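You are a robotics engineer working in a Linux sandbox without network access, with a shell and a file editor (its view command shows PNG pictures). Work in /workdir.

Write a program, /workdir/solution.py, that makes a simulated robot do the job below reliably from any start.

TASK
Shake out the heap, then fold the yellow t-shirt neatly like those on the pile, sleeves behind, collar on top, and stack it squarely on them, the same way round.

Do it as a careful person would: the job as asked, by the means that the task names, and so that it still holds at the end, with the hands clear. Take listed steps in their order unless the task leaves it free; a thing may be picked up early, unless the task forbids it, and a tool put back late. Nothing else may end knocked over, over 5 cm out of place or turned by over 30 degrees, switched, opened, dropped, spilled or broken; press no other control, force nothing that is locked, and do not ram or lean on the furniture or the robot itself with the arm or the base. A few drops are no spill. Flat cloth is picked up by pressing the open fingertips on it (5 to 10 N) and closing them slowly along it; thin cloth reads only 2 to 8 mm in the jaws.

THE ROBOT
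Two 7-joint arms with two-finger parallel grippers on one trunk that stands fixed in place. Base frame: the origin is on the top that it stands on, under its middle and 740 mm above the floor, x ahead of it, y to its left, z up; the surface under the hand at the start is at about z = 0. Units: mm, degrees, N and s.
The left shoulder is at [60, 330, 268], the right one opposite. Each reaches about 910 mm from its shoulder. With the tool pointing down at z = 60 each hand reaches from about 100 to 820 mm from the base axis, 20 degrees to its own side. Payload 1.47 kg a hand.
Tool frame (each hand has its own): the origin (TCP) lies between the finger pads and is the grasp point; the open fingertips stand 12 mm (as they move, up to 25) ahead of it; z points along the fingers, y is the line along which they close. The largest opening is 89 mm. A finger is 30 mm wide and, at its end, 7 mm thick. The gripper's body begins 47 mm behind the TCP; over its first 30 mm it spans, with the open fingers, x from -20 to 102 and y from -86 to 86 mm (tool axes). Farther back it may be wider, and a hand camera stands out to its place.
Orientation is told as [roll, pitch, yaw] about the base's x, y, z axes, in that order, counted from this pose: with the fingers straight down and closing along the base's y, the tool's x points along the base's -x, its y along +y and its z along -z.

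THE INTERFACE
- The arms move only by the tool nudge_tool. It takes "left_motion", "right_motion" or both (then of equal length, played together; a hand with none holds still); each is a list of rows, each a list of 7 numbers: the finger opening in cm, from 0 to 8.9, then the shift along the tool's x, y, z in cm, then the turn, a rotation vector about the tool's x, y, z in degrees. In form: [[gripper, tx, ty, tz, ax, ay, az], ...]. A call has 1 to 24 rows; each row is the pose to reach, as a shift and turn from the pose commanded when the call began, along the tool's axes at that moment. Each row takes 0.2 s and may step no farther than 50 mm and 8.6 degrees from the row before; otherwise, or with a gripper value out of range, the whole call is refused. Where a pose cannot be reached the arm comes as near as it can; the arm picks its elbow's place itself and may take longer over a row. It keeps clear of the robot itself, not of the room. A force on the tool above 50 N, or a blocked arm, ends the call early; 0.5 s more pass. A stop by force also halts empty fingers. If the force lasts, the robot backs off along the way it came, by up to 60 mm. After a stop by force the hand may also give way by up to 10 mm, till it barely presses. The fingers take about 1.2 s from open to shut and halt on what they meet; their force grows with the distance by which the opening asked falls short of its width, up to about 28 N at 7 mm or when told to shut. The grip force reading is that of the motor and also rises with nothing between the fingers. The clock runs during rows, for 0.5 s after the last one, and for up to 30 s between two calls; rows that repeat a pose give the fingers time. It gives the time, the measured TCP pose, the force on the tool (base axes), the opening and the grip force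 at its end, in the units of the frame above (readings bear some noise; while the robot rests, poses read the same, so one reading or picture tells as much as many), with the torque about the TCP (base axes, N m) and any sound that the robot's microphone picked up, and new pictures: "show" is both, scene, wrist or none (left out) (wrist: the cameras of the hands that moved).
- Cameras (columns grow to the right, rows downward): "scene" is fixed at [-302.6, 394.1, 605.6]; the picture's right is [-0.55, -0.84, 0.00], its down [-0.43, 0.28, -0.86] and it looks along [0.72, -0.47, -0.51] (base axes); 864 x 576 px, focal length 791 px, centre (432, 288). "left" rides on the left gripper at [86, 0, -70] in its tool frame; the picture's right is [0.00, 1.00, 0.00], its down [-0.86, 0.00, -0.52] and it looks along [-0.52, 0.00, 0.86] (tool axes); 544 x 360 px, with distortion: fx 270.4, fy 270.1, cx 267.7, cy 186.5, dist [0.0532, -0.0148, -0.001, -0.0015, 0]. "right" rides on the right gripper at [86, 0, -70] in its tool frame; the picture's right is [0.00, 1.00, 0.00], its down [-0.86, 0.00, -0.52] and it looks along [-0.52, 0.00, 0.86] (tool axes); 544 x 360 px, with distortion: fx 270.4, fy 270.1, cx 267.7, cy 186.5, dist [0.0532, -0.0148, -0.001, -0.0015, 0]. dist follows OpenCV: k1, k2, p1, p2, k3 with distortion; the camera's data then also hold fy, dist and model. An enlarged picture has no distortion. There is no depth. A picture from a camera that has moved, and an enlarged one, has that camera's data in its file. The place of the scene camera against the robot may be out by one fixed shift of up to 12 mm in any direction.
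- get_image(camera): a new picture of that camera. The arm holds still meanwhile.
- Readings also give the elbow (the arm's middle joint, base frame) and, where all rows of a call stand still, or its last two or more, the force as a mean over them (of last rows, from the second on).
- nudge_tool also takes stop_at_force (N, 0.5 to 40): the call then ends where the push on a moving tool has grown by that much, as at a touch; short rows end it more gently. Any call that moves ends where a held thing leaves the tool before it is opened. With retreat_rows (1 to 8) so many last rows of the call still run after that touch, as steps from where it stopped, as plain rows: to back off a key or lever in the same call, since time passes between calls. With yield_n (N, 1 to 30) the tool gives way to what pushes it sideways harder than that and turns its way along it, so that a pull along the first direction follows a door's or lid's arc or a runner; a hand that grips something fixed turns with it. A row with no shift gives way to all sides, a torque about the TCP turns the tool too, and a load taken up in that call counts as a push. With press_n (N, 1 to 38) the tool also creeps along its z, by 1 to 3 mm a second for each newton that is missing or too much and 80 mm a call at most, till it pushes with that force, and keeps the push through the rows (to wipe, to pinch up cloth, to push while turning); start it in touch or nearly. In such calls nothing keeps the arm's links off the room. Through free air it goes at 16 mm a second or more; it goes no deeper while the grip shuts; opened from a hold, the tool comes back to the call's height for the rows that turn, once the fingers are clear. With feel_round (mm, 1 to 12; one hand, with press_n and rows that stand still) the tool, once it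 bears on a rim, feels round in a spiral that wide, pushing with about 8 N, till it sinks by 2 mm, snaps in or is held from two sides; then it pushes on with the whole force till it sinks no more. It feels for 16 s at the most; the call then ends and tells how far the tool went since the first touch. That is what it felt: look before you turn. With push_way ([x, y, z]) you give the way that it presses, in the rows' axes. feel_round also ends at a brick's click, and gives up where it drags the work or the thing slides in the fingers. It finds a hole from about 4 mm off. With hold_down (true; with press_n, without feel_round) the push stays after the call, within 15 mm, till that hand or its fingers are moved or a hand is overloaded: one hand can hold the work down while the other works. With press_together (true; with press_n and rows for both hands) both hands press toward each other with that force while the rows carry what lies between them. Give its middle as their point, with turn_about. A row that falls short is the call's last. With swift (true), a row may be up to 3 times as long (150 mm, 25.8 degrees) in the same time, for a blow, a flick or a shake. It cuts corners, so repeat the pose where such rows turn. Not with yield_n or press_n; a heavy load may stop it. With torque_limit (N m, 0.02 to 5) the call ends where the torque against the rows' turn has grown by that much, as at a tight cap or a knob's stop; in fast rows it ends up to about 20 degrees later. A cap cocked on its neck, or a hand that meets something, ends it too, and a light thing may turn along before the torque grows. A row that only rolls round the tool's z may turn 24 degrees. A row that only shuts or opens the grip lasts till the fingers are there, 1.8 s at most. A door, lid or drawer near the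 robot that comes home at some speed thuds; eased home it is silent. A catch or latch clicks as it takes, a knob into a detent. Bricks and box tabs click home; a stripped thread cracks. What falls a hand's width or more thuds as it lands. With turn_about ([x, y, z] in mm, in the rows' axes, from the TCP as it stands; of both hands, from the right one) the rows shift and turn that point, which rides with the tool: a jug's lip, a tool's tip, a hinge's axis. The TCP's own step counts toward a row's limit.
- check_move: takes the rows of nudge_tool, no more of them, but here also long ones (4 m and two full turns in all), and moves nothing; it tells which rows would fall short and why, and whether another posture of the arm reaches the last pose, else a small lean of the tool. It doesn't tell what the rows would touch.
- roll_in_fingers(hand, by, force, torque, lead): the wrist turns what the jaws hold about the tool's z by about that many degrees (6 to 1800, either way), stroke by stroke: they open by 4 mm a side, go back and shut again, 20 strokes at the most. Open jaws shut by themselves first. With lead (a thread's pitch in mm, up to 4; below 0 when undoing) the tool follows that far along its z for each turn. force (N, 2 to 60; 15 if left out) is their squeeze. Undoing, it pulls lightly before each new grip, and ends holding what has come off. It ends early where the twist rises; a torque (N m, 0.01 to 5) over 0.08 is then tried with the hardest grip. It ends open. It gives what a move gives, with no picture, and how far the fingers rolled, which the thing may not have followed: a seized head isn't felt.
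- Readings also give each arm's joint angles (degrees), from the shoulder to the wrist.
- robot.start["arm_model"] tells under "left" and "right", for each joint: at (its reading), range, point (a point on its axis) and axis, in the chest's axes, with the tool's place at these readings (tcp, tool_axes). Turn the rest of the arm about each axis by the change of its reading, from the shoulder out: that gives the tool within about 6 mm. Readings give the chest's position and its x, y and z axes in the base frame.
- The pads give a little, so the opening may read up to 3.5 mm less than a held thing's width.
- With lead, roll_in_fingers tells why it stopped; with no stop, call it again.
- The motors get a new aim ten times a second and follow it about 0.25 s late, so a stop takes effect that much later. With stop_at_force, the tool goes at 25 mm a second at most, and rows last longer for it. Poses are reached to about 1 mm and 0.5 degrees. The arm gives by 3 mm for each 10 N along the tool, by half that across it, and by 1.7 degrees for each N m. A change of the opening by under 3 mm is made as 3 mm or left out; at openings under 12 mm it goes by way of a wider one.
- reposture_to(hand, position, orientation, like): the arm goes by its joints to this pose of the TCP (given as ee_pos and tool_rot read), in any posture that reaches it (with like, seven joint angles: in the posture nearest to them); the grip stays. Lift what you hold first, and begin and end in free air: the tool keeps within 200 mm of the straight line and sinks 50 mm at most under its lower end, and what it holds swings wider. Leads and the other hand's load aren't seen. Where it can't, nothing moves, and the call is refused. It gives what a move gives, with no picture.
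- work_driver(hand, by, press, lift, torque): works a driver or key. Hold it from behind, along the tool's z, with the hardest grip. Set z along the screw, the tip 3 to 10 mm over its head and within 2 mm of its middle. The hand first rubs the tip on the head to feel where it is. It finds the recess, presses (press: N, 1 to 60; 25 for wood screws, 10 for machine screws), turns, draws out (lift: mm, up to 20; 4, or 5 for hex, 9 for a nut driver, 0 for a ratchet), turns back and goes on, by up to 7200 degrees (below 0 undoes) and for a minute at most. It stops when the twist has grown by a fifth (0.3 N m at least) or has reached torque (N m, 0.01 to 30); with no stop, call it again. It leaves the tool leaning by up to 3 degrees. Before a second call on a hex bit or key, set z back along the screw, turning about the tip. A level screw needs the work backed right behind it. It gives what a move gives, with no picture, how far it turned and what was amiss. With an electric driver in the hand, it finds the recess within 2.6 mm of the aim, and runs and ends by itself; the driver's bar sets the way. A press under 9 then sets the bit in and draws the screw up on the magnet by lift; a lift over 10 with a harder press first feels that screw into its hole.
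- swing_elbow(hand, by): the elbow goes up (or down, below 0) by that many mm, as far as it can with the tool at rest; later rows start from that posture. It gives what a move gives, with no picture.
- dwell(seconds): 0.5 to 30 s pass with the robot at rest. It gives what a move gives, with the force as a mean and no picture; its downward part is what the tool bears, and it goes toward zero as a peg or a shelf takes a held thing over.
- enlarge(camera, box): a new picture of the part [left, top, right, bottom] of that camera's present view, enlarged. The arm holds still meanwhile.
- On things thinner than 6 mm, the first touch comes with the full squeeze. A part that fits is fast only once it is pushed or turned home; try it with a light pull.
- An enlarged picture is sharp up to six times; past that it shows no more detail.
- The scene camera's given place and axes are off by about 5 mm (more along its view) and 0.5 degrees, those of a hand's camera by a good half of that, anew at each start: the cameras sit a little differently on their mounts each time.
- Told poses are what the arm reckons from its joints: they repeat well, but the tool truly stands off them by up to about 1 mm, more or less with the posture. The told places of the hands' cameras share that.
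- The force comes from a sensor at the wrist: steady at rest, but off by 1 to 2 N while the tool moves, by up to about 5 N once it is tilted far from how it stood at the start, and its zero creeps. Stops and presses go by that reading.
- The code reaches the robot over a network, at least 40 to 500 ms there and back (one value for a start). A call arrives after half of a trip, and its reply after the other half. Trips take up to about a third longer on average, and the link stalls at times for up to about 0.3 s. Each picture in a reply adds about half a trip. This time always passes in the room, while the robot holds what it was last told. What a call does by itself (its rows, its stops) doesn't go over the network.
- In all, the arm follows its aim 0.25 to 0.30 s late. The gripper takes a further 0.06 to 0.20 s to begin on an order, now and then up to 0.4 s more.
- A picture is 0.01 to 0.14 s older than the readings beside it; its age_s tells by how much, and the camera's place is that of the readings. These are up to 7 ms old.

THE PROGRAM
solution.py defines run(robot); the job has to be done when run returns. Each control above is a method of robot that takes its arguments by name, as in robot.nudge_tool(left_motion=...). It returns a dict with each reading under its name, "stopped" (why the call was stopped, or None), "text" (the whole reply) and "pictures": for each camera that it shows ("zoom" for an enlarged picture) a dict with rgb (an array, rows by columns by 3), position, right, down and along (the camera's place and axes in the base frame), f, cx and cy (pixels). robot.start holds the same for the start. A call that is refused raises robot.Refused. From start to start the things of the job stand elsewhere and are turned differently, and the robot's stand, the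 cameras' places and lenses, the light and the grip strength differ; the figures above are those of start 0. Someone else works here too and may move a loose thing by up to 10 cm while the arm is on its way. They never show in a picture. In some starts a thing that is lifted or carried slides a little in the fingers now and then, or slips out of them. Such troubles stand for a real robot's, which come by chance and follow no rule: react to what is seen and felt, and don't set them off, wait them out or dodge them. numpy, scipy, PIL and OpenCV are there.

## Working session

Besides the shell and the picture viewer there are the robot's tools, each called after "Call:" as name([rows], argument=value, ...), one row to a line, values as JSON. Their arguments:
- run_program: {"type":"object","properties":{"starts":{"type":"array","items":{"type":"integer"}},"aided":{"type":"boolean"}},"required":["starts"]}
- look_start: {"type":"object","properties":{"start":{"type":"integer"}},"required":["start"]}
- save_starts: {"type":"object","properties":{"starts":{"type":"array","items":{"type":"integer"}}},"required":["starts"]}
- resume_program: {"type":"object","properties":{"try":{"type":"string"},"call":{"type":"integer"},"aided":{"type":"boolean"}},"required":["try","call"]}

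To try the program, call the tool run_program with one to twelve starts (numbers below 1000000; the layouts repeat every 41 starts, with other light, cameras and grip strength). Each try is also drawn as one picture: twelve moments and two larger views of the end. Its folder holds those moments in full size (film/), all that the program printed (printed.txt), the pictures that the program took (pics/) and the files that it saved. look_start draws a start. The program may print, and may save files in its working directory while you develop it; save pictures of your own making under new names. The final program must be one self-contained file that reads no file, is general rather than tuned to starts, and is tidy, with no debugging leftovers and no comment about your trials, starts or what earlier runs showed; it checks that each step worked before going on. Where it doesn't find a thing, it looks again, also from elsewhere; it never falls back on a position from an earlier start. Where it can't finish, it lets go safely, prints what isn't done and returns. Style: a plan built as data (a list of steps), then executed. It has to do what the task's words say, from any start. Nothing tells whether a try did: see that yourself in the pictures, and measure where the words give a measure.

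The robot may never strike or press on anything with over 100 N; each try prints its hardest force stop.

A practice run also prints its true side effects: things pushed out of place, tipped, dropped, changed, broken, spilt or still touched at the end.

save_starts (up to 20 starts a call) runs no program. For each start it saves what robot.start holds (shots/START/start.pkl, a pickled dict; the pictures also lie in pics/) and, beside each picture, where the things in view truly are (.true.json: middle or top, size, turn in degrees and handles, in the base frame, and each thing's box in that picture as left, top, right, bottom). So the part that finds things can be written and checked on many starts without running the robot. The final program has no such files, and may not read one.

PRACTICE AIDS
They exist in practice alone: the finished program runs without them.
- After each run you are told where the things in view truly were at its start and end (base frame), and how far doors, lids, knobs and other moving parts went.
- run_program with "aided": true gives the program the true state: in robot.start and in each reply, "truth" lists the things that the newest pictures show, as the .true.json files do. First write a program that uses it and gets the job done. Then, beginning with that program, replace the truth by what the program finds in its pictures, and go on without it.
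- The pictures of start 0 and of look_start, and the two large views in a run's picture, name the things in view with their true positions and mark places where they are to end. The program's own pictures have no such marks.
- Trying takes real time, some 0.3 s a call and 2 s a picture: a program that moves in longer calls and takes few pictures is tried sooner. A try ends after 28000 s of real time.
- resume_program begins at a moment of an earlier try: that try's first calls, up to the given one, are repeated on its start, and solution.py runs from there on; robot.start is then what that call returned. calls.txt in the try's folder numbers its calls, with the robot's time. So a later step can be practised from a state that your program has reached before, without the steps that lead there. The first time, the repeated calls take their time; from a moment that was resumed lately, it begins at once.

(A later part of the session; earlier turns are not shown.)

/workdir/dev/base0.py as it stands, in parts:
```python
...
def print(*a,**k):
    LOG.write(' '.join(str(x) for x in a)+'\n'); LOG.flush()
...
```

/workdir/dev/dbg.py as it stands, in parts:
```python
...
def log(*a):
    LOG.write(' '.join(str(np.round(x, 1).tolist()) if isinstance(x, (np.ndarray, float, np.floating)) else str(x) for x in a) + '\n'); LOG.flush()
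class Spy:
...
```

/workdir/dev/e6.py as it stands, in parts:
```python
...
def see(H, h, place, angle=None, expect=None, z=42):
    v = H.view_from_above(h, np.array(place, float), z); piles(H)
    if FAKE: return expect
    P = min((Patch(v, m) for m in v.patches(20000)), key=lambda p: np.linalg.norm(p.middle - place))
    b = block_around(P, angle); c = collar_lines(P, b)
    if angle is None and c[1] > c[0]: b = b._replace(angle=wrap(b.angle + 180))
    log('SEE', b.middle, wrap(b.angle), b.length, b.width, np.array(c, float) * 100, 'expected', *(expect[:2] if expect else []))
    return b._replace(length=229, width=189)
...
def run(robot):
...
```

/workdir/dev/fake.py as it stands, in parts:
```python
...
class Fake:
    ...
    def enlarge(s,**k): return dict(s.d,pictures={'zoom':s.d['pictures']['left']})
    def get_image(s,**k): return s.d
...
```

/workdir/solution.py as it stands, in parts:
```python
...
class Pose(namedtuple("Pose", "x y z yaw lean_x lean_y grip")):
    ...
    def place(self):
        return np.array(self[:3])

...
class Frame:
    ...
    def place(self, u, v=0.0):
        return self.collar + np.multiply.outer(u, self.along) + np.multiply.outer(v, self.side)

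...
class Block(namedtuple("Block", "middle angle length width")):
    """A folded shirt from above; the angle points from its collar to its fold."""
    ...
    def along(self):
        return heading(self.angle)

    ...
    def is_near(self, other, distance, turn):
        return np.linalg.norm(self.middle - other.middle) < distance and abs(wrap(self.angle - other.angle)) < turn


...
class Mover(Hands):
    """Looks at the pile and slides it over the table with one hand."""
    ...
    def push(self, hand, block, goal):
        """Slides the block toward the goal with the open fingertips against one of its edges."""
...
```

```bash
cd /workdir; cat src/b_vision.py src/c_shapes.py src/d_hands.py
```

```text
def project(picture, points):
    """Picture columns and rows of base-frame points; -1 behind the camera."""
    rays = points - np.asarray(picture["position"])
    depth = rays @ np.asarray(picture["along"])
    ahead = depth > 1
    depth = np.where(ahead, depth, 1)
    x, y = rays @ np.asarray(picture["right"]) / depth, rays @ np.asarray(picture["down"]) / depth
    if picture.get("dist") is not None:
        k1, k2, p1, p2, k3 = picture["dist"]
        r = np.minimum(x * x + y * y, 2.5)
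        gain = 1 + k1 * r + k2 * r**2 + k3 * r**3
        x, y = x * gain + 2 * p1 * x * y + p2 * (r + 2 * x * x), y * gain + p1 * (r + 2 * y * y) + 2 * p2 * x * y
    columns = picture["f"] * x + picture["cx"]
    rows = picture.get("fy", picture["f"]) * y + picture["cy"]
    return np.where(ahead, columns, -1).astype(np.float32), np.where(ahead, rows, -1).astype(np.float32)


class Grid:
    """A level window seen from above: rows run against x, columns against y."""

    def __init__(self, x_range, y_range, cell):
        self.corner, self.cell = np.array([x_range[1], y_range[1]], float), cell
        self.x, self.y = np.meshgrid(np.arange(x_range[1], x_range[0], -cell),
                                     np.arange(y_range[1], y_range[0], -cell), indexing="ij")

    def points(self, z):
        return np.dstack([self.x, self.y, np.full(self.x.shape, z)])

    def places(self, mask):
        return np.column_stack([self.x[mask], self.y[mask]])

    def sample(self, layer, places):
        index = (self.corner - np.asarray(places, float)) / self.cell
        return ndimage.map_coordinates(layer, np.moveaxis(np.atleast_2d(index), -1, 0), output=float, order=1,
                                       mode="nearest")

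    def fill(self, outline):
        mask = np.zeros(self.x.shape, np.uint8)
        index = (self.corner - outline)[:, ::-1] / self.cell
        return cv2.fillPoly(mask, [np.round(index * 8).astype(np.int32)], 1, shift=3) > 0


class Photo:
    """A hand camera's picture, with how yellow each pixel is against the wooden top."""

    YELLOW_OVER_WOOD = 0.43
    FINGER_ROW = 205

    def __init__(self, picture):
        self.picture = picture
        rgb = cv2.GaussianBlur(np.asarray(picture["rgb"], np.float32), (0, 0), 0.8) + 2
        self.light = np.log(rgb[..., 0] + rgb[..., 1])
        self.green = np.log(rgb[..., 1] / rgb[..., 0])
        tint = self.green + np.log(rgb[..., 1] / rgb[..., 2])
        rows, columns = np.indices(tint.shape)
        height, width = tint.shape
        inside = (np.minimum(rows, height - 1 - rows) > 1) & (np.minimum(columns, width - 1 - columns) > 1)
        self.trust = (inside * np.exp(-np.hypot(columns - width / 2, rows - height / 2) / 50)).astype(np.float32)
        bench = Grid((110, 330), picture["position"][1] + np.array([-330, 330]), 8).points(0)
        clear = self.pick(self.trust * (rows < self.FINGER_ROW), bench) > 0
        tints, greens, lights = (self.pick(layer, bench)[clear] for layer in (tint, self.green, self.light))
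        wood = np.abs(tints - np.percentile(tints, 15)) < 0.15
        self.yellow = (tint - np.median(tints[wood])) / self.YELLOW_OVER_WOOD
        self.green -= np.median(greens[wood])
        dark = (self.light < np.median(lights[wood]) - 0.8) & (self.yellow < 0.5)
        fingers = ndimage.binary_opening((rows > self.FINGER_ROW) & (dark | (self.yellow < -0.4)), iterations=2)
        self.trust[ndimage.distance_transform_edt(~fingers) < 9] = 0

    def pick(self, layer, points):
        return cv2.remap(layer, *project(self.picture, points), cv2.INTER_LINEAR)


class TopView:
    """Photos laid together on a level plane."""

    def __init__(self, photos, grid, z=3):
        self.photos, self.grid, self.z = photos, grid, z
        points = grid.points(z)
        self.trust = np.array([photo.pick(photo.trust, points) for photo in photos])
        self.seen = self.trust.max(0) > 0
        self.yellow = self.blend([photo.pick(photo.yellow, points) for photo in photos])
        self.green = self.blend([photo.pick(photo.green, points) for photo in photos])
        self.lights = [photo.pick(photo.light, points) for photo in photos]
        self.cloth = ndimage.binary_opening(self.seen & (self.yellow > 0.55), iterations=2)

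    def blend(self, layers):
        return (np.array(layers) * self.trust).sum(0) / np.maximum(self.trust.sum(0), 1e-12)

    def patches(self, least_area=6000):
        """The separate pieces of cloth in view, the largest first."""
        labels, count = ndimage.label(self.cloth)
        areas = ndimage.sum(self.cloth, labels, range(1, count + 1)) * self.grid.cell**2
        return [ndimage.binary_fill_holes(labels == k + 1) for k in np.argsort(-areas) if areas[k] > least_area]

    def creases(self):
        """Thin dark lines, such as seams and edges, as a share of the brightness."""
        fine, wide = 1.5 / self.grid.cell, 6 / self.grid.cell
        return self.blend([cv2.GaussianBlur(light, (0, 0), wide) - cv2.GaussianBlur(light, (0, 0), fine)
                           for light in self.lights])


class Frame:
    """Places on a garment: u from its collar toward its hem, v to the left of that."""

    def __init__(self, collar, angle):
        self.collar, self.angle = np.asarray(collar, float), angle
        self.along = heading(angle)
        self.side = across(self.along)

    def place(self, u, v=0.0):
        return self.collar + np.multiply.outer(u, self.along) + np.multiply.outer(v, self.side)

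    def local(self, places):
        offset = np.asarray(places) - self.collar
        return offset @ self.along, offset @ self.side


class Patch:
    """One piece of cloth in a top view."""

    def __init__(self, view, mask):
        self.view, self.grid, self.mask = view, view.grid, mask
        self.places = self.grid.places(mask)
        self.rim = self.grid.places(mask & ~ndimage.binary_erosion(mask))
        self.middle = self.places.mean(0)
        self.area = len(self.places) * self.grid.cell**2
        inner, outer = ndimage.distance_transform_edt(mask), ndimage.distance_transform_edt(~mask)
        self.depth_map = np.where(mask, inner - 0.5, 0.5 - outer) * self.grid.cell

    def depth(self, places):
        """How far inside the cloth these places are; below zero outside."""
        return self.grid.sample(self.depth_map, places)

    def tip(self, direction):
        """The part of the rim that lies farthest in that direction."""
        reach = self.rim @ unit(direction)
        return self.rim[reach > reach.max() - 3].mean(0)

    def far_ends(self):
        """The two tips that lie farthest apart."""
        ways = [heading(angle) for angle in range(0, 180, 2)]
        way = max(ways, key=lambda way: np.ptp(self.rim @ way))
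        return self.tip(way), self.tip(-way)

    def inward(self, tip, by):
        """A place on the cloth that far in from a tip, and the way from there out to the tip."""
        near = self.places[np.linalg.norm(self.places - tip, axis=1) < 2 * by]
        way = unit(tip - near.mean(0))
        return tip - by * way, way

    def edge(self, start, way):
        """Where a line from a place on the cloth last leaves it."""
        line = start + np.outer(np.arange(0, 320.0), way)
        on_cloth = np.flatnonzero(self.depth(line) > 0)
        return line[on_cloth[-1]] if len(on_cloth) else line[0]


SHIRT_LENGTH, SHIRT_HALF_WIDTH, COLLAR_HALF_WIDTH = 425, 161, 58
SHOULDER_POINT, ARMPIT = (36, 143), 185


def body_edges():
    """Points along the neck, shoulders, sides and hem of the open shirt, as (u, v)."""
    lines = [((11, 0), (8, 35), 2), ((0, COLLAR_HALF_WIDTH), SHOULDER_POINT, 7),
             ((ARMPIT + 25, SHIRT_HALF_WIDTH), (SHIRT_LENGTH - 30, SHIRT_HALF_WIDTH), 10),
             ((SHIRT_LENGTH, SHIRT_HALF_WIDTH - 35), (SHIRT_LENGTH, 10), 6)]
    half = np.vstack([np.linspace(*line) for line in lines])
    return np.vstack([half, half * [1, -1]])


def fit_outline(patch, edges, middle, angles):
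    """The frame in which these (u, v) edge points best follow the patch's rim, and their misses."""
    def misses(values):
        return patch.depth(Frame(values[:2], values[2]).place(*edges.T))

    fits = [optimize.least_squares(misses, [*(patch.middle - middle * heading(angle)), angle], loss="soft_l1",
                                   f_scale=4, diff_step=1e-3, x_scale=[1, 1, 0.3], max_nfev=30) for angle in angles]
    best = min(fits, key=lambda fit: fit.cost)
    return Frame(best.x[:2], best.x[2]), best.fun


PINCH_FORCE = 7
AMPLE_ROOM = 18
SHOULDER_TURN = 70
LONGEST_SPAN = 615


def wrist_and_elbow(hand, pose):
    """Roughly how far the wrist is from the shoulder's axis and from the shoulder, and the elbow's x."""
    tool = pose.axes[:, 2]
    flange = pose.place - 269 * tool - [*SHOULDER[hand], 268]
    out = np.array([*unit(flange[:2]), 0])
    wrist = flange - 76 * unit(np.cross(tool, np.cross(out, tool)))
    radius, span = wrist @ out, np.linalg.norm(wrist)
    bend = np.arccos(np.clip((298**2 + span**2 - 351**2) / (2 * 298 * span), -1, 1))
    return radius, span, SHOULDER[hand][0] + out[0] * 298 * np.cos(np.arctan2(wrist[2], radius) + bend)


def eased(hand, pose, way=(1.0, 0.0)):
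    """The pose, leant along that line just enough for the arm to be neither cramped nor stretched."""
    way = np.asarray(way) * (1 if (pose.xy - SHOULDER[hand]) @ way >= 0 else -1)
    stretched = wrist_and_elbow(hand, pose)[1] > LONGEST_SPAN
    for lean in range(0, 44, 2):
        leant = pose.but(lean=pose.lean + lean * (-way if stretched else way))
        radius, span, elbow_x = wrist_and_elbow(hand, leant)
        if radius > 145 and elbow_x > -35 and span <= LONGEST_SPAN:
            break
    return leant


def wrist_turn(hand, pose):
    """The last joint's turn from its stop, 0 to 360."""
    out = (pose.place - 269 * pose.axes[:, 2])[:2] - SHOULDER[hand]
    return (pose.yaw - angle_of(out)) * SIDE[hand]


def wound(hand, way, period=180):
    """The way with each further half or whole turn of the jaws that the wrist allows."""
    ways = [[pose.but(yaw=pose.yaw + period * k) for pose in way] for k in range(-4, 5)]
    return [way for way in ways if all(8 < wrist_turn(hand, pose) < 352 for pose in way)]


def camera_gap(ways):
    """A quick measure of the room between each hand's camera and the other hand."""
    gaps = []
    for poses in zip(*ways.values()):
        cameras = [pose.place + pose.axes @ [86, 0, -70] for pose in poses]
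        bodies = [pose.place + pose.axes @ [0, 0, -70] for pose in poses]
        gaps += [np.linalg.norm(cameras[0] - cameras[1]) - 54]
        gaps += [np.linalg.norm(camera - body) - 65 for camera, body in zip(cameras, bodies[::-1])]
    return min(gaps)


class Hands(Arms):
    """Cloth handling with one hand or both."""

    def routes(self, goals):
        """Ways through free air to these poses: straight, or turning the hands while they are well apart."""
        def apart(hand, like, x=None):
            x = np.clip(like.x, 210, 450) if x is None else x
            return eased(hand, Pose.at((x, 170 * SIDE[hand]), 260, like.yaw, grip=goals[hand].grip))

        now = self.pose
        yield {hand: [goal] for hand, goal in goals.items()}
        yield {hand: [apart(hand, goal), goal] for hand, goal in goals.items()}
        yield {hand: [apart(hand, now[hand]), goal] for hand, goal in goals.items()}
        yield {hand: [apart(hand, now[hand]), apart(hand, now[hand], 345), apart(hand, goal, 345), apart(hand, goal), goal]
               for hand, goal in goals.items()}

    def roomiest(self, options, stages_of=lambda option: [option]):
        """The first option with ample room, else the one with the most; None if all are too tight."""
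        rated = []
        for option in options:
            stages = stages_of(option)
            rated.append((self.room(*stages), option))
            if rated[-1][0] >= AMPLE_ROOM and self.reachable(stages[0]):
                return option
        rated = sorted((pair for pair in rated if 0 < pair[0] < AMPLE_ROOM), key=lambda pair: -pair[0])
        return next((option for _, option in rated[:6] if self.reachable(stages_of(option)[0])), None)

    def travel(self, route, **options):
        """Moves empty hands through free air."""
        self.move({hand: way + way[-1:] for hand, way in route.items()}, step=60, turn=14, swift=True, **options)

    def go_to(self, goals, **options):
        route = self.roomiest(self.routes(goals))
        if route is None:
            for hand in goals:
                self.raise_elbow(hand)
            route = self.roomiest(self.routes(goals))
        if route is None:
            raise Setback("no free way for the arms")
        self.travel(route, **options)

    def approach(self, plans, breaks=()):
        """Brings the hands over the start of the best of these plans, and returns it with its turn of the jaws.

        The breaks are the way points before which the elbows will be raised.
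        """
        def stages(option):
            route, ways = option
            cuts = [0, *breaks, None]
            return [{hand: route[hand] * (start == 0) + way[start:end] for hand, way in ways.items()}
                    for start, end in zip(cuts, cuts[1:])]

        def options():
            for plan in plans:
                turned = [{}]
                for hand, way in plan.items():
                    turned = [{**ways, hand: option} for ways in turned for option in wound(hand, way)]
                for ways in turned:
                    if len(ways) == 1 or camera_gap(ways) > 0:
                        for route in self.routes({hand: self.hover(hand, way[0]) for hand, way in ways.items()}):
                            yield route, ways

        best = self.roomiest(options(), stages)
        if best is None:
            raise Setback("out of reach")
        self.travel(best[0])
        return best[1]

    def upright(self, hand, pose, shoulder_turn=None):
        """The joints that reach a pose with the elbow at its highest, or with the shoulder turned as given."""
        bearing = -SIDE[hand] * angle_of((pose.place - 269 * pose.axes[:, 2])[:2] - SHOULDER[hand])
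        joints = self.arm[hand].solve(np.array([bearing, 10, 0, 100, 0, 90, wrist_turn(hand, pose) - 180]), pose, 1.0)
        if shoulder_turn is None:
            return joints
        return self.arm[hand].solve(joints + (shoulder_turn - joints[0]) * np.array([1, 0, -1, 0, 0, 0, 0]), pose)

    def swing_room(self, hand, joints):
        """The least gap while the arm goes by its joints to that posture."""
        way = np.linspace(self.joints(hand), joints, 12)
        other = OTHER[hand]
        return room_left({hand: np.array([self.arm[hand].balls(stop, OPEN) for stop in way]),
                          other: self.arm[other].balls(self.joints(other), OPEN)[None]})

    def swing(self, hand, pose, joints):
        """Takes an empty hand to a pose by way of its joints."""
        turn = Rotation.from_matrix(pose.axes @ DOWN).as_euler("xyz", degrees=True)
        try:
            self.reply = self.robot.reposture_to(hand=hand, position=pose.place.tolist(), orientation=turn.tolist(),
                                                 like=joints.tolist())
        except self.robot.Refused as refusal:
            raise Setback(str(refusal)) from refusal
        self.read_pose(hand, pose.yaw, self.pose[hand].grip)

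    def square_elbows(self):
        """Brings the arms back to the posture in which the elbows give way sideways, not backward."""
        for hand in HANDS:
            if abs(self.joints(hand)[0] - SHOULDER_TURN) > 14:
                self.swing(hand, self.pose[hand], self.upright(hand, self.pose[hand], SHOULDER_TURN))

    @staticmethod
    def touching(xy, surface, yaw, lean=(0, 0), opening=0):
        """The pose in which the fingertips meet a level surface at this place."""
        pose = Pose.at(xy, 0, yaw, lean, opening)
        axes = pose.axes
        tips = axes[:, 2] * finger_reach(opening)
        drop = abs(axes[2, 0]) * 15 + abs(axes[2, 1]) * (opening / 2 + 7)
        return pose.but(xy=pose.xy - tips[:2], z=surface - tips[2] + drop)

    def pinch_pose(self, hand, xy, closing, opening=40, surface=3):
        """Fingertips on the cloth at this place, closing along that line."""
        yaw = angle_of(closing) - 90
        lean = eased(hand, self.touching(xy, surface, yaw, opening=opening), across(unit(closing))).lean
        return self.touching(xy, surface, yaw, lean, opening)

    @staticmethod
    def hover(hand, pose):
        return eased(hand, pose.raised(85))

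    def pinch(self, poses, force=PINCH_FORCE, slide=(0, 0)):
        """Presses the open fingertips on the cloth and closes them along it, the hands sliding meanwhile."""
        self.move({hand: [pose.raised(25), pose.raised(4)] for hand, pose in poses.items()}, step=35)
        shares = (0.3, 0.65, 1, 1) if np.any(slide) else (0,)
        self.play({hand: [self.pose[hand]] * 2 + [self.pose[hand].but(xy=self.pose[hand].xy + share * np.asarray(slide), grip=0)
                                                  for share in shares] for hand in poses}, press_n=force)
        self.check_hold(poses)

    def check_hold(self, hands):
        for hand in hands:
            if self.width(hand) < 0.4:
                raise Setback(f"the {hand} hand holds nothing")

    def release(self, hands, opening=45):
        self.move({hand: [self.pose[hand].but(grip=opening)] for hand in hands})
        self.move({hand: [self.pose[hand].raised(20), self.hover(hand, self.pose[hand])] for hand in hands})

    def photos(self, poses):
        self.go_to(poses, show="wrist")
        return [Photo(self.reply["pictures"][hand]) for hand in poses]
```

```bash
cd /workdir; cat dev/e1.py
```

```text
BENCH = Grid((20, 620), (-390, 390), 1.5)
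def look(H):
    ph = H.photos({h: Pose.at((330, 110 * SIDE[h]), 440, 0, (26, 0), OPEN) for h in HANDS})
    v = TopView(ph, BENCH); H.robot.shirt(); log('LOOK'); H.square_elbows()
    return Patch(v, v.patches()[0])
def pair(H, x, z, half, like=None, y=0):
    like = like or H.pose
    return {h: eased(h, Pose.at((x, y + SIDE[h] * half), z, like[h].yaw)) for h in HANDS}
def seq(*steps): return {h: [s[h] for s in steps] for h in steps[0]}
def hang(H, spots, closings, z, opening=40, slide=(0, 0), half=None):
    plans = []
    plan = {}
    line = angle_of(spots['left'] - spots['right']); mid = (spots['left'] + spots['right']) / 2
    half = half or np.linalg.norm(spots['left'] - spots['right']) / 2
    for h in HANDS:
        p = H.pinch_pose(h, spots[h], closings[h], opening)
        yaw = p.yaw + 90 - line
        up = eased(h, p.but(xy=p.xy + slide, z=110, grip=0))
        plan[h] = [p, up, eased(h, Pose.at((310, SIDE[h] * half), z, yaw))]
    ways = H.approach([plan])
    H.pinch({h: w[0] for h, w in ways.items()}, slide=slide)
    H.move({h: w[1:] for h, w in ways.items()}); H.check_hold(HANDS)
    return half
def stretch(H, z):
    H.play(H.divide(seq(pair(H, 310, z, 270)), 10, 7), stop_at_force=2)
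    return (H.pose['left'].y - H.pose['right'].y) / 2 - 5
def shake(H, z, half):
    pts = [(340, z - 50), (280, z + 30), (340, z - 50), (280, z + 30), (310, z), (310, z)]
    like = dict(H.pose)
    H.move({h: [like[h].but(x=x, y=SIDE[h] * half, z=zz) for x, zz in pts] for h in HANDS}, step=140, swift=True)
def lay(H, x0, z0, x1, half, sweep=0, opening=45):
    n = 4
    steps = [pair(H, x0, z0 + 15, half)] + [pair(H, x0 + (x1 - x0) * k / n * 0.96, z0 + (42 - z0) * k / n, half) for k in range(n + 1)] + [pair(H, x1, 33, half)]
    if H.room(seq(*steps)) < 18:
        log('lay room', H.room(seq(*steps)), why(H, seq(*steps)))
        for h in HANDS: H.raise_elbow(h)
        log('lay room', H.room(seq(*steps)))
    H.move(seq(*steps), step=35); H.check_hold(HANDS)
    let_go(H, HANDS, np.array([np.sign(x1 - x0), 0]) * sweep, opening)
def let_go(H, hands, sweep, opening=45):
    if np.any(sweep):
        H.move({h: [H.pose[h].but(grip=opening)] for h in hands})
        H.move({h: [H.pose[h].but(xy=H.pose[h].xy + sweep), H.pose[h].but(xy=H.pose[h].xy + 1.2 * sweep).raised(25), H.hover(h, H.pose[h].but(xy=H.pose[h].xy + sweep))] for h in hands}, step=18)
    else: H.release(hands, opening)
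def by_tips(H, P, outward):
    a, b = sorted(P.far_ends(), key=lambda p: -p[1])
    g = {h: P.inward(t, 24) for h, t in zip(HANDS, (a, b))}
    hang(H, {h: g[h][0] for h in g}, {h: across(a - b) for h in g}, 410, 44, half=max(150, np.linalg.norm(a - b) / 2 - 35))
    half = stretch(H, 410); shake(H, 410, half)
    if outward: lay(H, 110, 375, 480, half)
    else: lay(H, 530, 375, 180, half)
def by_hem(H, P, hem_near, outward, opening=40, inset=15, along=True, sweep=0):
    d = np.array([-1.0 if hem_near else 1.0, 0])
    c = {h: P.tip(d + [0, SIDE[h] * 0.8]) for h in HANDS}
    e = unit(c['left'] - c['right']); n = across(e); n = n * -np.sign(n @ d)
    spots = {}
    for h in HANDS:
        q = c[h] - e * SIDE[h] * (22 if along else 28) + n * 60
        spots[h] = P.edge(q, -n) + n * inset
    log('hem', c['left'], c['right'], spots['left'], spots['right'])
    half = hang(H, spots, {h: n if along else e for h in HANDS}, 465, opening, slide=n * opening / 2 if along else (0, 0))
    half += 2 if along else -12
    shake(H, 465, half)
    if outward: lay(H, 100, 440, 485, half, sweep)
    else: lay(H, 525, 440, 130, half, sweep)
def fold(H, spots, point, n, opening, inset, along, lean0, lean1, sweep, z0, z1, rise=0.8):
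    plans = []
    slide = n * opening / 2 if along else np.zeros(2)
    order = sorted(spots, key=lambda p: -p[1])
    if abs(n[1]) > abs(n[0]):
        far = sorted(spots, key=lambda p: -p[0]); order = far if n[1] < 0 else far[::-1]
    for pts, splay in [(o, sp) for o in (order, order[::-1]) for sp in (0, 12)]:
        plan = {}
        for h, p in zip(HANDS, pts):
            away = across(n) * np.sign((2 * p - pts[0] - pts[1]) @ across(n)) * splay
            p = p + n * inset
            first = H.pinch_pose(h, p, n if along else across(n), opening, z0)
            if lean0: first = H.touching(p, z0, first.yaw, -n * lean0, opening)
            if splay: first = H.touching(p, z0, first.yaw, first.lean + away * (1 if along else 0.5), opening)
            q = p + slide; r = (point - q) @ n
            way = [first]
            for t in np.linspace(0, 1, 7)[1:]:
                th = np.pi * t
                lean = -n * lean0 * (1 - t) + n * lean1 * t + away
                xy = q + n * r * (1 - np.cos(th)); z = z0 + (z1 - z0) * t + rise * r * np.sin(th) + 6 * np.sin(th)
                lean = eased(h, H.touching(xy, z, first.yaw, lean)).lean
                way.append(H.touching(xy, z, first.yaw, lean))
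            plan[h] = way + [H.hover(h, way[-1].but(xy=way[-1].xy + n * sweep, grip=36))]
        plans.append(plan)
    ways = H.approach(plans)
    H.pinch({h: w[0] for h, w in ways.items()}, slide=slide)
    H.move({h: w[1:-1] for h, w in ways.items()}, step=25); H.check_hold(HANDS)
    let_go(H, HANDS, n * sweep, 36)
def stack(H, P, F, fold_u, face_up, mode):
    pile = max((t for t in H.robot.piles), key=lambda t: t['centre'][2])
    c = np.array(pile['centre'][:2]); back = -heading(pile['yaw'] + 90)
    h = 'left' if c[1] > 0 else 'right'
    global WORKPLACE_X
    WORKPLACE_X = (-400, 630) if h == 'left' else (-180, 800)
    H.go_to({OTHER[h]: Pose.at((330, 260 * SIDE[OTHER[h]]), 380, 25 * SIDE[OTHER[h]], (26, 0), OPEN)})
    out = F  # direction from packet middle to the fold edge
    e = P.edge(P.middle, out) if hasattr(P, 'edge') else P
    log('fold edge', e, 'pile', c, back)
    yaw = angle_of(out) - 90
    if mode == 0: opening, inset, lean = 64, 22, 0
    if mode == 1: opening, inset, lean = 50, 32, 45
    if mode == 2: opening, inset, lean = 50, 35, 0
    if mode == 3: opening, inset, lean = 60, 32, 27
    first = H.touching(e - out * inset, 0 if mode != 2 else 15, yaw, out * lean, opening)
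    if lean:
        low = first.place + first.axes[:, 2] * finger_reach(opening)
        first = first.but(xy=first.xy)
    turn = wrap(angle_of(back) - angle_of(out)) if face_up else wrap(angle_of(back) - angle_of(out) + 180)
    yaw1 = yaw + turn
    end = c + back * (114 - 12)
    lean1 = back * (lean if h == 'right' else min(lean, 25))
    top = np.array([310.0, e[1] + 20 * SIDE[h]]); begin = c - back * 130
    az0, az1 = angle_of(top - SHOULDER[h]), angle_of(begin - SHOULDER[h])
    rise = [eased(h, H.touching(xy, z, yaw, out * lean * k)) for xy, z, k in ((e - out * 15, 50, 0.8), (e - out * 50, 150, 0.4), (top, 290, 0))]
    n = int(np.ceil(abs(az1 - az0) / 32)); ts = np.arange(1, n) / n
    mid = []
    for t in ts:
        d = heading(az0 + (az1 - az0) * t)
        mid.append(H.touching(SHOULDER[h] + d * 330, 305, yaw + turn * t, d * 18))
    down = []
    for t in np.linspace(0, 1, 5):
        xy = begin * (1 - t) + end * t; d = unit(xy - SHOULDER[h])
        d = unit([max(d[0], 0.2), d[1]]); k = np.clip((380 - np.linalg.norm(xy - SHOULDER[h])) / 5, 0, 22)
        p = H.touching(xy, 285 * (1 - t) + 48 * t, yaw1, lean1 * t + d * k * (1 - t))
        down.append(H.touching(xy, 285 * (1 - t) + 48 * t, yaw1, eased(h, p, d).lean))
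    plans = []
    for extra in (0, -360 * np.sign(turn)):
        plans.append({h: [first] + rise + [p.but(yaw=p.yaw + extra * t) for p, t in zip(mid, ts)] + [p.but(yaw=p.yaw + extra) for p in down]})
    breaks = list(range(4, 5 + n))
    way = H.approach(plans, breaks)[h]
    if lean:
        pre = way[0].but(xy=way[0].xy + out * 35)
        H.move({h: [pre.raised(60), pre.raised(25), pre.raised(6)]})
        H.play(H.divide({h: [pre.raised(-8)]}, 4, 5), stop_at_force=3)
        z = H.pose[h].z + 2.5
        H.move({h: [H.pose[h].but(z=z), way[0].but(z=z)]}, step=10)
        H.move({h: [H.pose[h].but(grip=0)]})
    else:
        H.move({h: [way[0].raised(30 if mode == 0 else 12)]})
        H.play({h: [H.pose[h]] * 6 + [H.pose[h].but(grip=0)]}, press_n=7)
    H.move({h: way[1:4]}, step=25, show='both')
    for k in breaks[:-1]:
        H.raise_elbow(h); H.move({h: way[k:k + 1]}, step=30)
    H.robot.get_image(camera='scene'); H.robot.shirt()
    H.raise_elbow(h); H.move({h: way[breaks[-1]:]}, step=22)
    H.move({h: [H.pose[h].but(grip=50)]})
    p = H.pose[h]
    H.move({h: [p.but(xy=p.xy + back * (25 if lean else 0)).raised(20), eased(h, p.raised(120))]}, step=20)
    H.raise_elbow(h); xy = np.array([max(c[0] - 20, 260), c[1]]); H.photos({h: Pose.at(xy, 380, angle_of(xy - SHOULDER[h]) + 35 * SIDE[h], heading(angle_of(xy - SHOULDER[h]) + 35 * SIDE[h]) * 28, OPEN)}); H.robot.shirt()
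    H.robot.get_image(camera='scene')
def run(robot):
    R = Spy(robot); H = Hands(R)
    V = [1, 2, 5, 7, 4, 18, 0, 3, 8, 6, 9, 11].index(START)
    G = [dict(opening=40, inset=12, along=True, lean0=0, lean1=0, sweep=35), dict(opening=32, inset=10, along=True, lean0=0, lean1=0, sweep=25),
         dict(opening=46, inset=14, along=True, lean0=0, lean1=0, sweep=50), dict(opening=40, inset=12, along=True, lean0=0, lean1=0, sweep=0)][V % 4]
    try:
        R.piles = []
        side = 'left' if START in (0, 1, 2, 3, 5, 6, 7) else 'right'
        H.photos({side: Pose.at((320, 500 * SIDE[side]), 400, 25 if side == 'left' else -50, (28, 0), OPEN)})
        R.piles = [t for t in H.reply['truth'] if t['name'].startswith('folded')]
        by_tips(H, look(H), True)
        P = look(H)
        if R.face_down(): by_hem(H, P, True, False)
        else:
            by_tips(H, P, False); by_hem(H, look(H), False, True)
        P = look(H)
        F, miss = fit_outline(P, body_edges(), 205, [0, 180]); log('frame', F.collar, F.angle, 'miss', np.abs(miss).mean(), np.abs(miss).max())
        R.enlarge(camera='left', box=[130, 40, 400, 320])
        for s in (1, -1):
            uu, vv = F.local(P.rim); k = uu < ARMPIT; us = np.clip(uu[k][np.argmax(s * vv[k])], 90, 150) - [5, 25, 15][V % 3]
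            spots = [P.edge(F.place(u, 0), s * F.side) for u in (us, SHIRT_LENGTH - 28)]
            log('SIDE', s, *spots)
            fold(H, spots, F.place(0, s * 97), -s * F.side, z0=3, z1=14, **G)
            P = look(H)
        collar_over = V % 2 == 0 or V in (3, 7)
        top, bottom = P.tip(-F.along) @ F.along, P.tip(F.along) @ F.along
        line = F.collar + F.along * (top - F.collar @ F.along + 222)
        n = F.along if collar_over else -F.along
        spots = [P.edge(F.place(200, v), -n) for v in (72, -72)]
        log('HALF', collar_over, *spots)
        g = dict(G); g['lean1'] = 0 if (n[0] < 0 or START in (0, 1, 2, 3, 5, 6, 7)) else g['lean1']
        fold(H, spots, line, n, z0=8, z1=22, **g)
        P = look(H)
        stack(H, P, -n, 222, collar_over, (V // 2 + V) % 4)
    except Setback as e:
        log('SETBACK', e); print('setback', e)
        R.get_image(camera='scene')
```

```bash
cd /workdir; cat dev/sheet.py; python dev/sheet.py pics/a.jpg 3 520 runs/029_start4/pics/{101_right,104_right,112_scene,113_scene,120_right,131_right}.png
```

```text
import sys,glob
from PIL import Image, ImageDraw
out=sys.argv[1]; cols=int(sys.argv[2]); w=int(sys.argv[3]); fs=sys.argv[4:]
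h=w*2//3
im=Image.new('RGB',(cols*w,((len(fs)+cols-1)//cols)*h))
for i,f in enumerate(fs):
    a=Image.open(f).convert('RGB'); k=min(w/a.width,h/a.height); a=a.resize((int(a.width*k),int(a.height*k)),Image.LANCZOS)
    im.paste(a,((i%cols)*w,(i//cols)*h)); ImageDraw.Draw(im).text(((i%cols)*w+4,(i//cols)*h+4),'/'.join(f.split('/')[-3:]),fill='cyan')
im.save(out,quality=90)
```

View /workdir/pics/a.jpg

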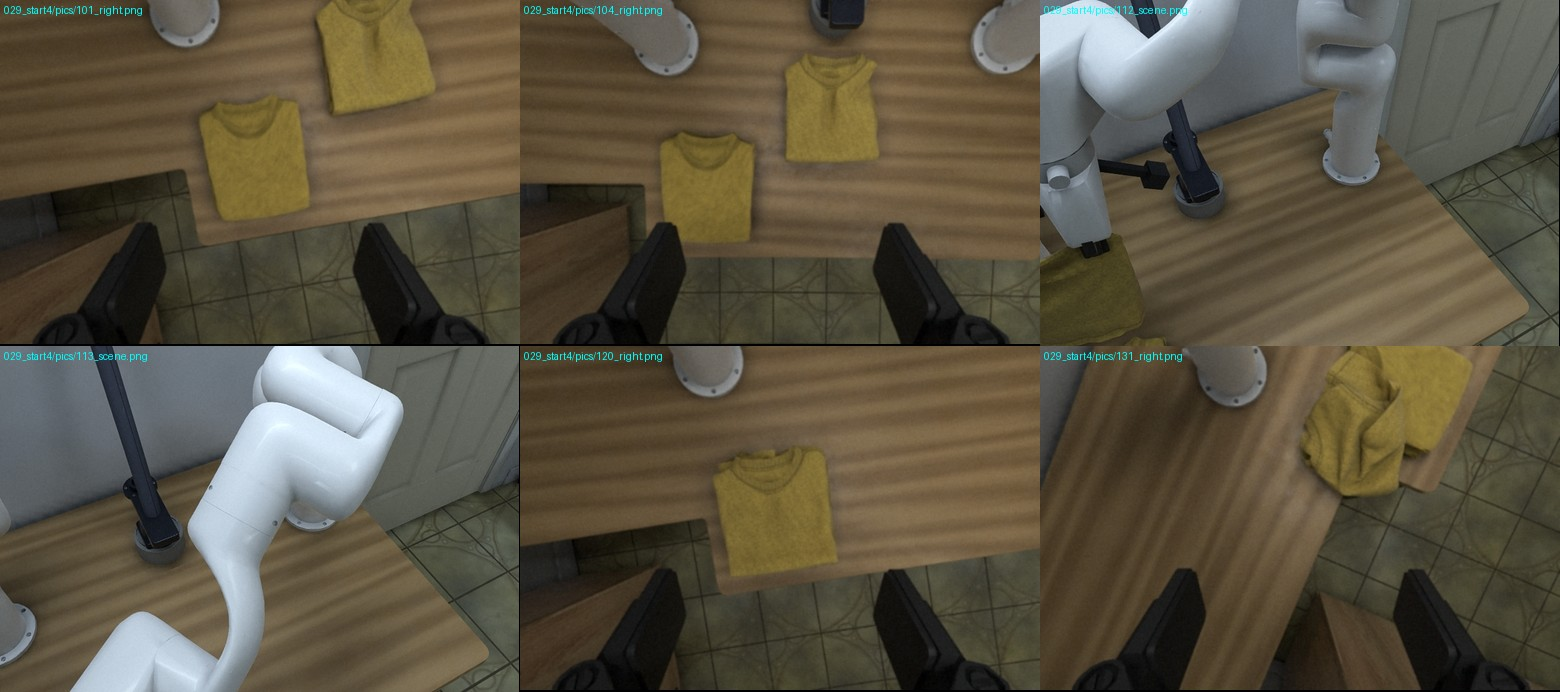

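```bash
cd /workdir
python - <<'EOF'
s=open('dev/e6.py').read()
s=s[:s.index('def run(robot)')]
s+='''def run(robot):
    R = Spy(robot); H = Mover(R); h = 'right'; o = 'left'
    try:
        home = Block(np.array([151.8, -537.5]), 8.4, 229, 189)
        b = Block(np.array([349.7, -251.0]), -1.0, 229, 189)
        via = home._replace(middle=home.place((272 - home.middle[0]) / home.along[0]))
        for goal in (via, home):
            for k in range(2):
                e = H.push(h, b, goal)
                b = see(H, h, e.middle, e.angle, e, 60)
                if b.is_near(goal, 25, 10): break
        R.enlarge(camera='right', box=[150, 60, 390, 300])
        R.get_image(camera='scene')
    except Setback as e:
        log('SETBACK', e); print('setback', e)
'''
open('dev/e7.py','w').write(s)
EOF
cat src/[a-e]_*.py dev/dbg.py dev/e7.py > solution.py; cat dev/fake.py
```

```text
# kinematic stand-in for the robot: catches Python errors and row-limit violations before a real try
import sys,os,pickle,glob,json
sys.path.insert(0,'/workdir/dev')
from top import load,pairs
import numpy as np
from scipy.spatial.transform import Rotation as Rot
R0=np.diag([-1.,1,-1])
from types import SimpleNamespace as NS
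class Fake:
    class Refused(Exception): pass
    def __init__(s,start,looks):
        s.start=pickle.load(open(f'/workdir/shots/{start}/start.pkl','rb')); s.d=dict(s.start); s.looks=looks; s.k=0
        s.d['truth']=s.start['truth']=json.load(open(os.environ.get('TRUTH','/workdir/shots/3/pics/000_scene.true.json'))); s.d['time']=0
        if not isinstance(s.d['truth'],list): s.d['truth']=s.start['truth']=s.d['truth']['things']
    def check_move(s,**k):
        for h in('left','right'): assert len(k.get(h+'_motion',[]))<=24
        return {'text':'every row is in reach'}
    def nudge_tool(s,show='none',**k):
        d=s.d=dict(s.d); d['stopped']=None; d['text']=''; lim=3 if k.get('swift') else 1
        hs=[h for h in('left','right') if h+'_motion' in k]
        assert len({len(k[h+'_motion']) for h in hs})==1
        for h in hs:
            r=np.array(k[h+'_motion']); assert 1<=len(r)<=24,len(r); assert r[:,0].min()>=0 and r[:,0].max()<=8.9
            assert np.linalg.norm(np.diff(np.vstack([[0,0,0],r[:,1:4]]),axis=0),axis=1).max()<=5*lim
            q=Rot.from_rotvec(np.vstack([[0,0,0],r[:,4:]]),degrees=True); assert np.degrees((q[:-1].inv()*q[1:]).magnitude()).max()<=8.6*lim
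            e=r[len(r)//2] if 'stop_at_force' in k else r[-1]
            if 'stop_at_force' in k: d['stopped']='force'
            R=Rot.from_euler('xyz',d[h+'_tool_rot'],degrees=True).as_matrix()@R0
            p0=np.array(d[h+'_ee_pos']); d[h+'_ee_pos']=(np.array(d[h+'_ee_pos'])+R@e[1:4]*10).tolist()
            d[h+'_tool_rot']=Rot.from_matrix(R@Rot.from_rotvec(e[4:],degrees=True).as_matrix()@R0).as_euler('xyz',degrees=True).tolist(); d[h+'_width']=max(4,e[0]*10)
            arm=s.G['Arm'](s.start['arm_model'][h],s.start['chest position']); tr=[]
            for e in r[:len(r)//2+1] if 'stop_at_force' in k else r: tr.append(NS(place=p0+R@e[1:4]*10,axes=R@Rot.from_rotvec(e[4:],degrees=True).as_matrix(),grip=0))
            q,b,_=arm.follow(np.array(d[h+'_joint angles']),tr); d[h+'_joint angles']=q.tolist(); d[h+'_elbow']=b[-1,-1].tolist()
        d['time']=round(d['time']+.2*len(r)+.7,1)
        if show!='none':
            P=s.looks[min(s.k,len(s.looks)-1)]; s.k+=len(hs)==2
            d['pictures']={('left' if 'left' in f else 'right'):load(f) for f in P}
        return d
    def reposture_to(s,hand,position,orientation,like):
        d=s.d=dict(s.d); arm=s.G['Arm'](s.start['arm_model'][hand],s.start['chest position'])
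        q,b,_=arm.follow(np.array(like),[NS(place=np.array(position),axes=Rot.from_euler('xyz',orientation,degrees=True).as_matrix()@R0,grip=0)]*4)
        d[hand+'_joint angles']=q.tolist(); d[hand+'_elbow']=b[-1,-1].tolist(); d[hand+'_ee_pos']=list(position); d[hand+'_tool_rot']=list(orientation); return d
    def swing_elbow(s,hand,by):
        d=s.d=dict(s.d); arm=s.G['Arm'](s.start['arm_model'][hand],s.start['chest position'])
        q=arm.elbow_raised(np.array(d[hand+'_joint angles'])); d[hand+'_joint angles']=q.tolist(); d[hand+'_elbow']=arm.chain(q)[2][3].tolist(); return d
    def enlarge(s,**k): return dict(s.d,pictures={'zoom':s.d['pictures']['left']})
    def get_image(s,**k): return s.d
    def dwell(s,**k): return s.d
if __name__=='__main__':
    st=int(sys.argv[1]); looks=[pairs('/workdir/runs/'+a.split(':')[0])[int(i)] for a in sys.argv[2:] for i in a.split(':')[1].split(',')]
    os.makedirs(f'/tmp/f_start{st}',exist_ok=True); os.chdir(f'/tmp/f_start{st}'); open('log.txt','w')
    G={'__name__':'sol'}; exec(compile(open('/workdir/solution.py').read(),'/workdir/solution.py','exec'),G); Fake.G=G; G['run'](Fake(st,looks))
```

Call:
resume_program(try="029_start4", call=93, aided=true)

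```text
start 4: the program ran to its end; ended at 228 s after 0 calls; force stops 0; side effects: tee pile was pushed out of place; picture: runs/030_start4/film.png
truly, at the start (base frame, mm): yellow t-shirt middle [223.0, 8.0, 32.0], its own corners (two of the hem, then the upper outer ends) [[227.0, -71.0, 1.0], [218.0, 1.0, 1.0], [321.0, 57.0, 1.0], [146.0, -47.0, 1.0]], the middle of its top edge [245.0, 92.0, 5.0], 20% lying open
truly, at the end (base frame, mm): yellow t-shirt middle [360.0, -253.0, 56.0], its own corners (two of the hem, then the upper outer ends) [[258.0, -276.0, 59.0], [246.0, -202.0, 55.0], [358.0, -204.0, 59.0], [359.0, -315.0, 62.0]], the middle of its top edge [261.0, -252.0, 60.0], 28% lying open; folded yellow t-shirt middle [347.0, -249.0, 31.0], turned 89.0 degrees; folded yellow t-shirt middle [337.0, -251.0, 10.0], turned 86.0 degrees
setback no free way for the arm
```

```bash
cd /workdir; cat runs/030_start4/log.txt
```

```text
    room -47 [(0, 'right', 'joint', (-1, 18, [-1, -23, -29, 182, -42, 21, -87], [253, -391, 15, -82, -1, 4, 89])), (0, 'right', 'rear', -47, [20, 13], [253, -391, 85, -82, -1, 4, 89], [4, -52, -27, 180, -31, 52, -92])]
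SETBACK no free way for the arm
```

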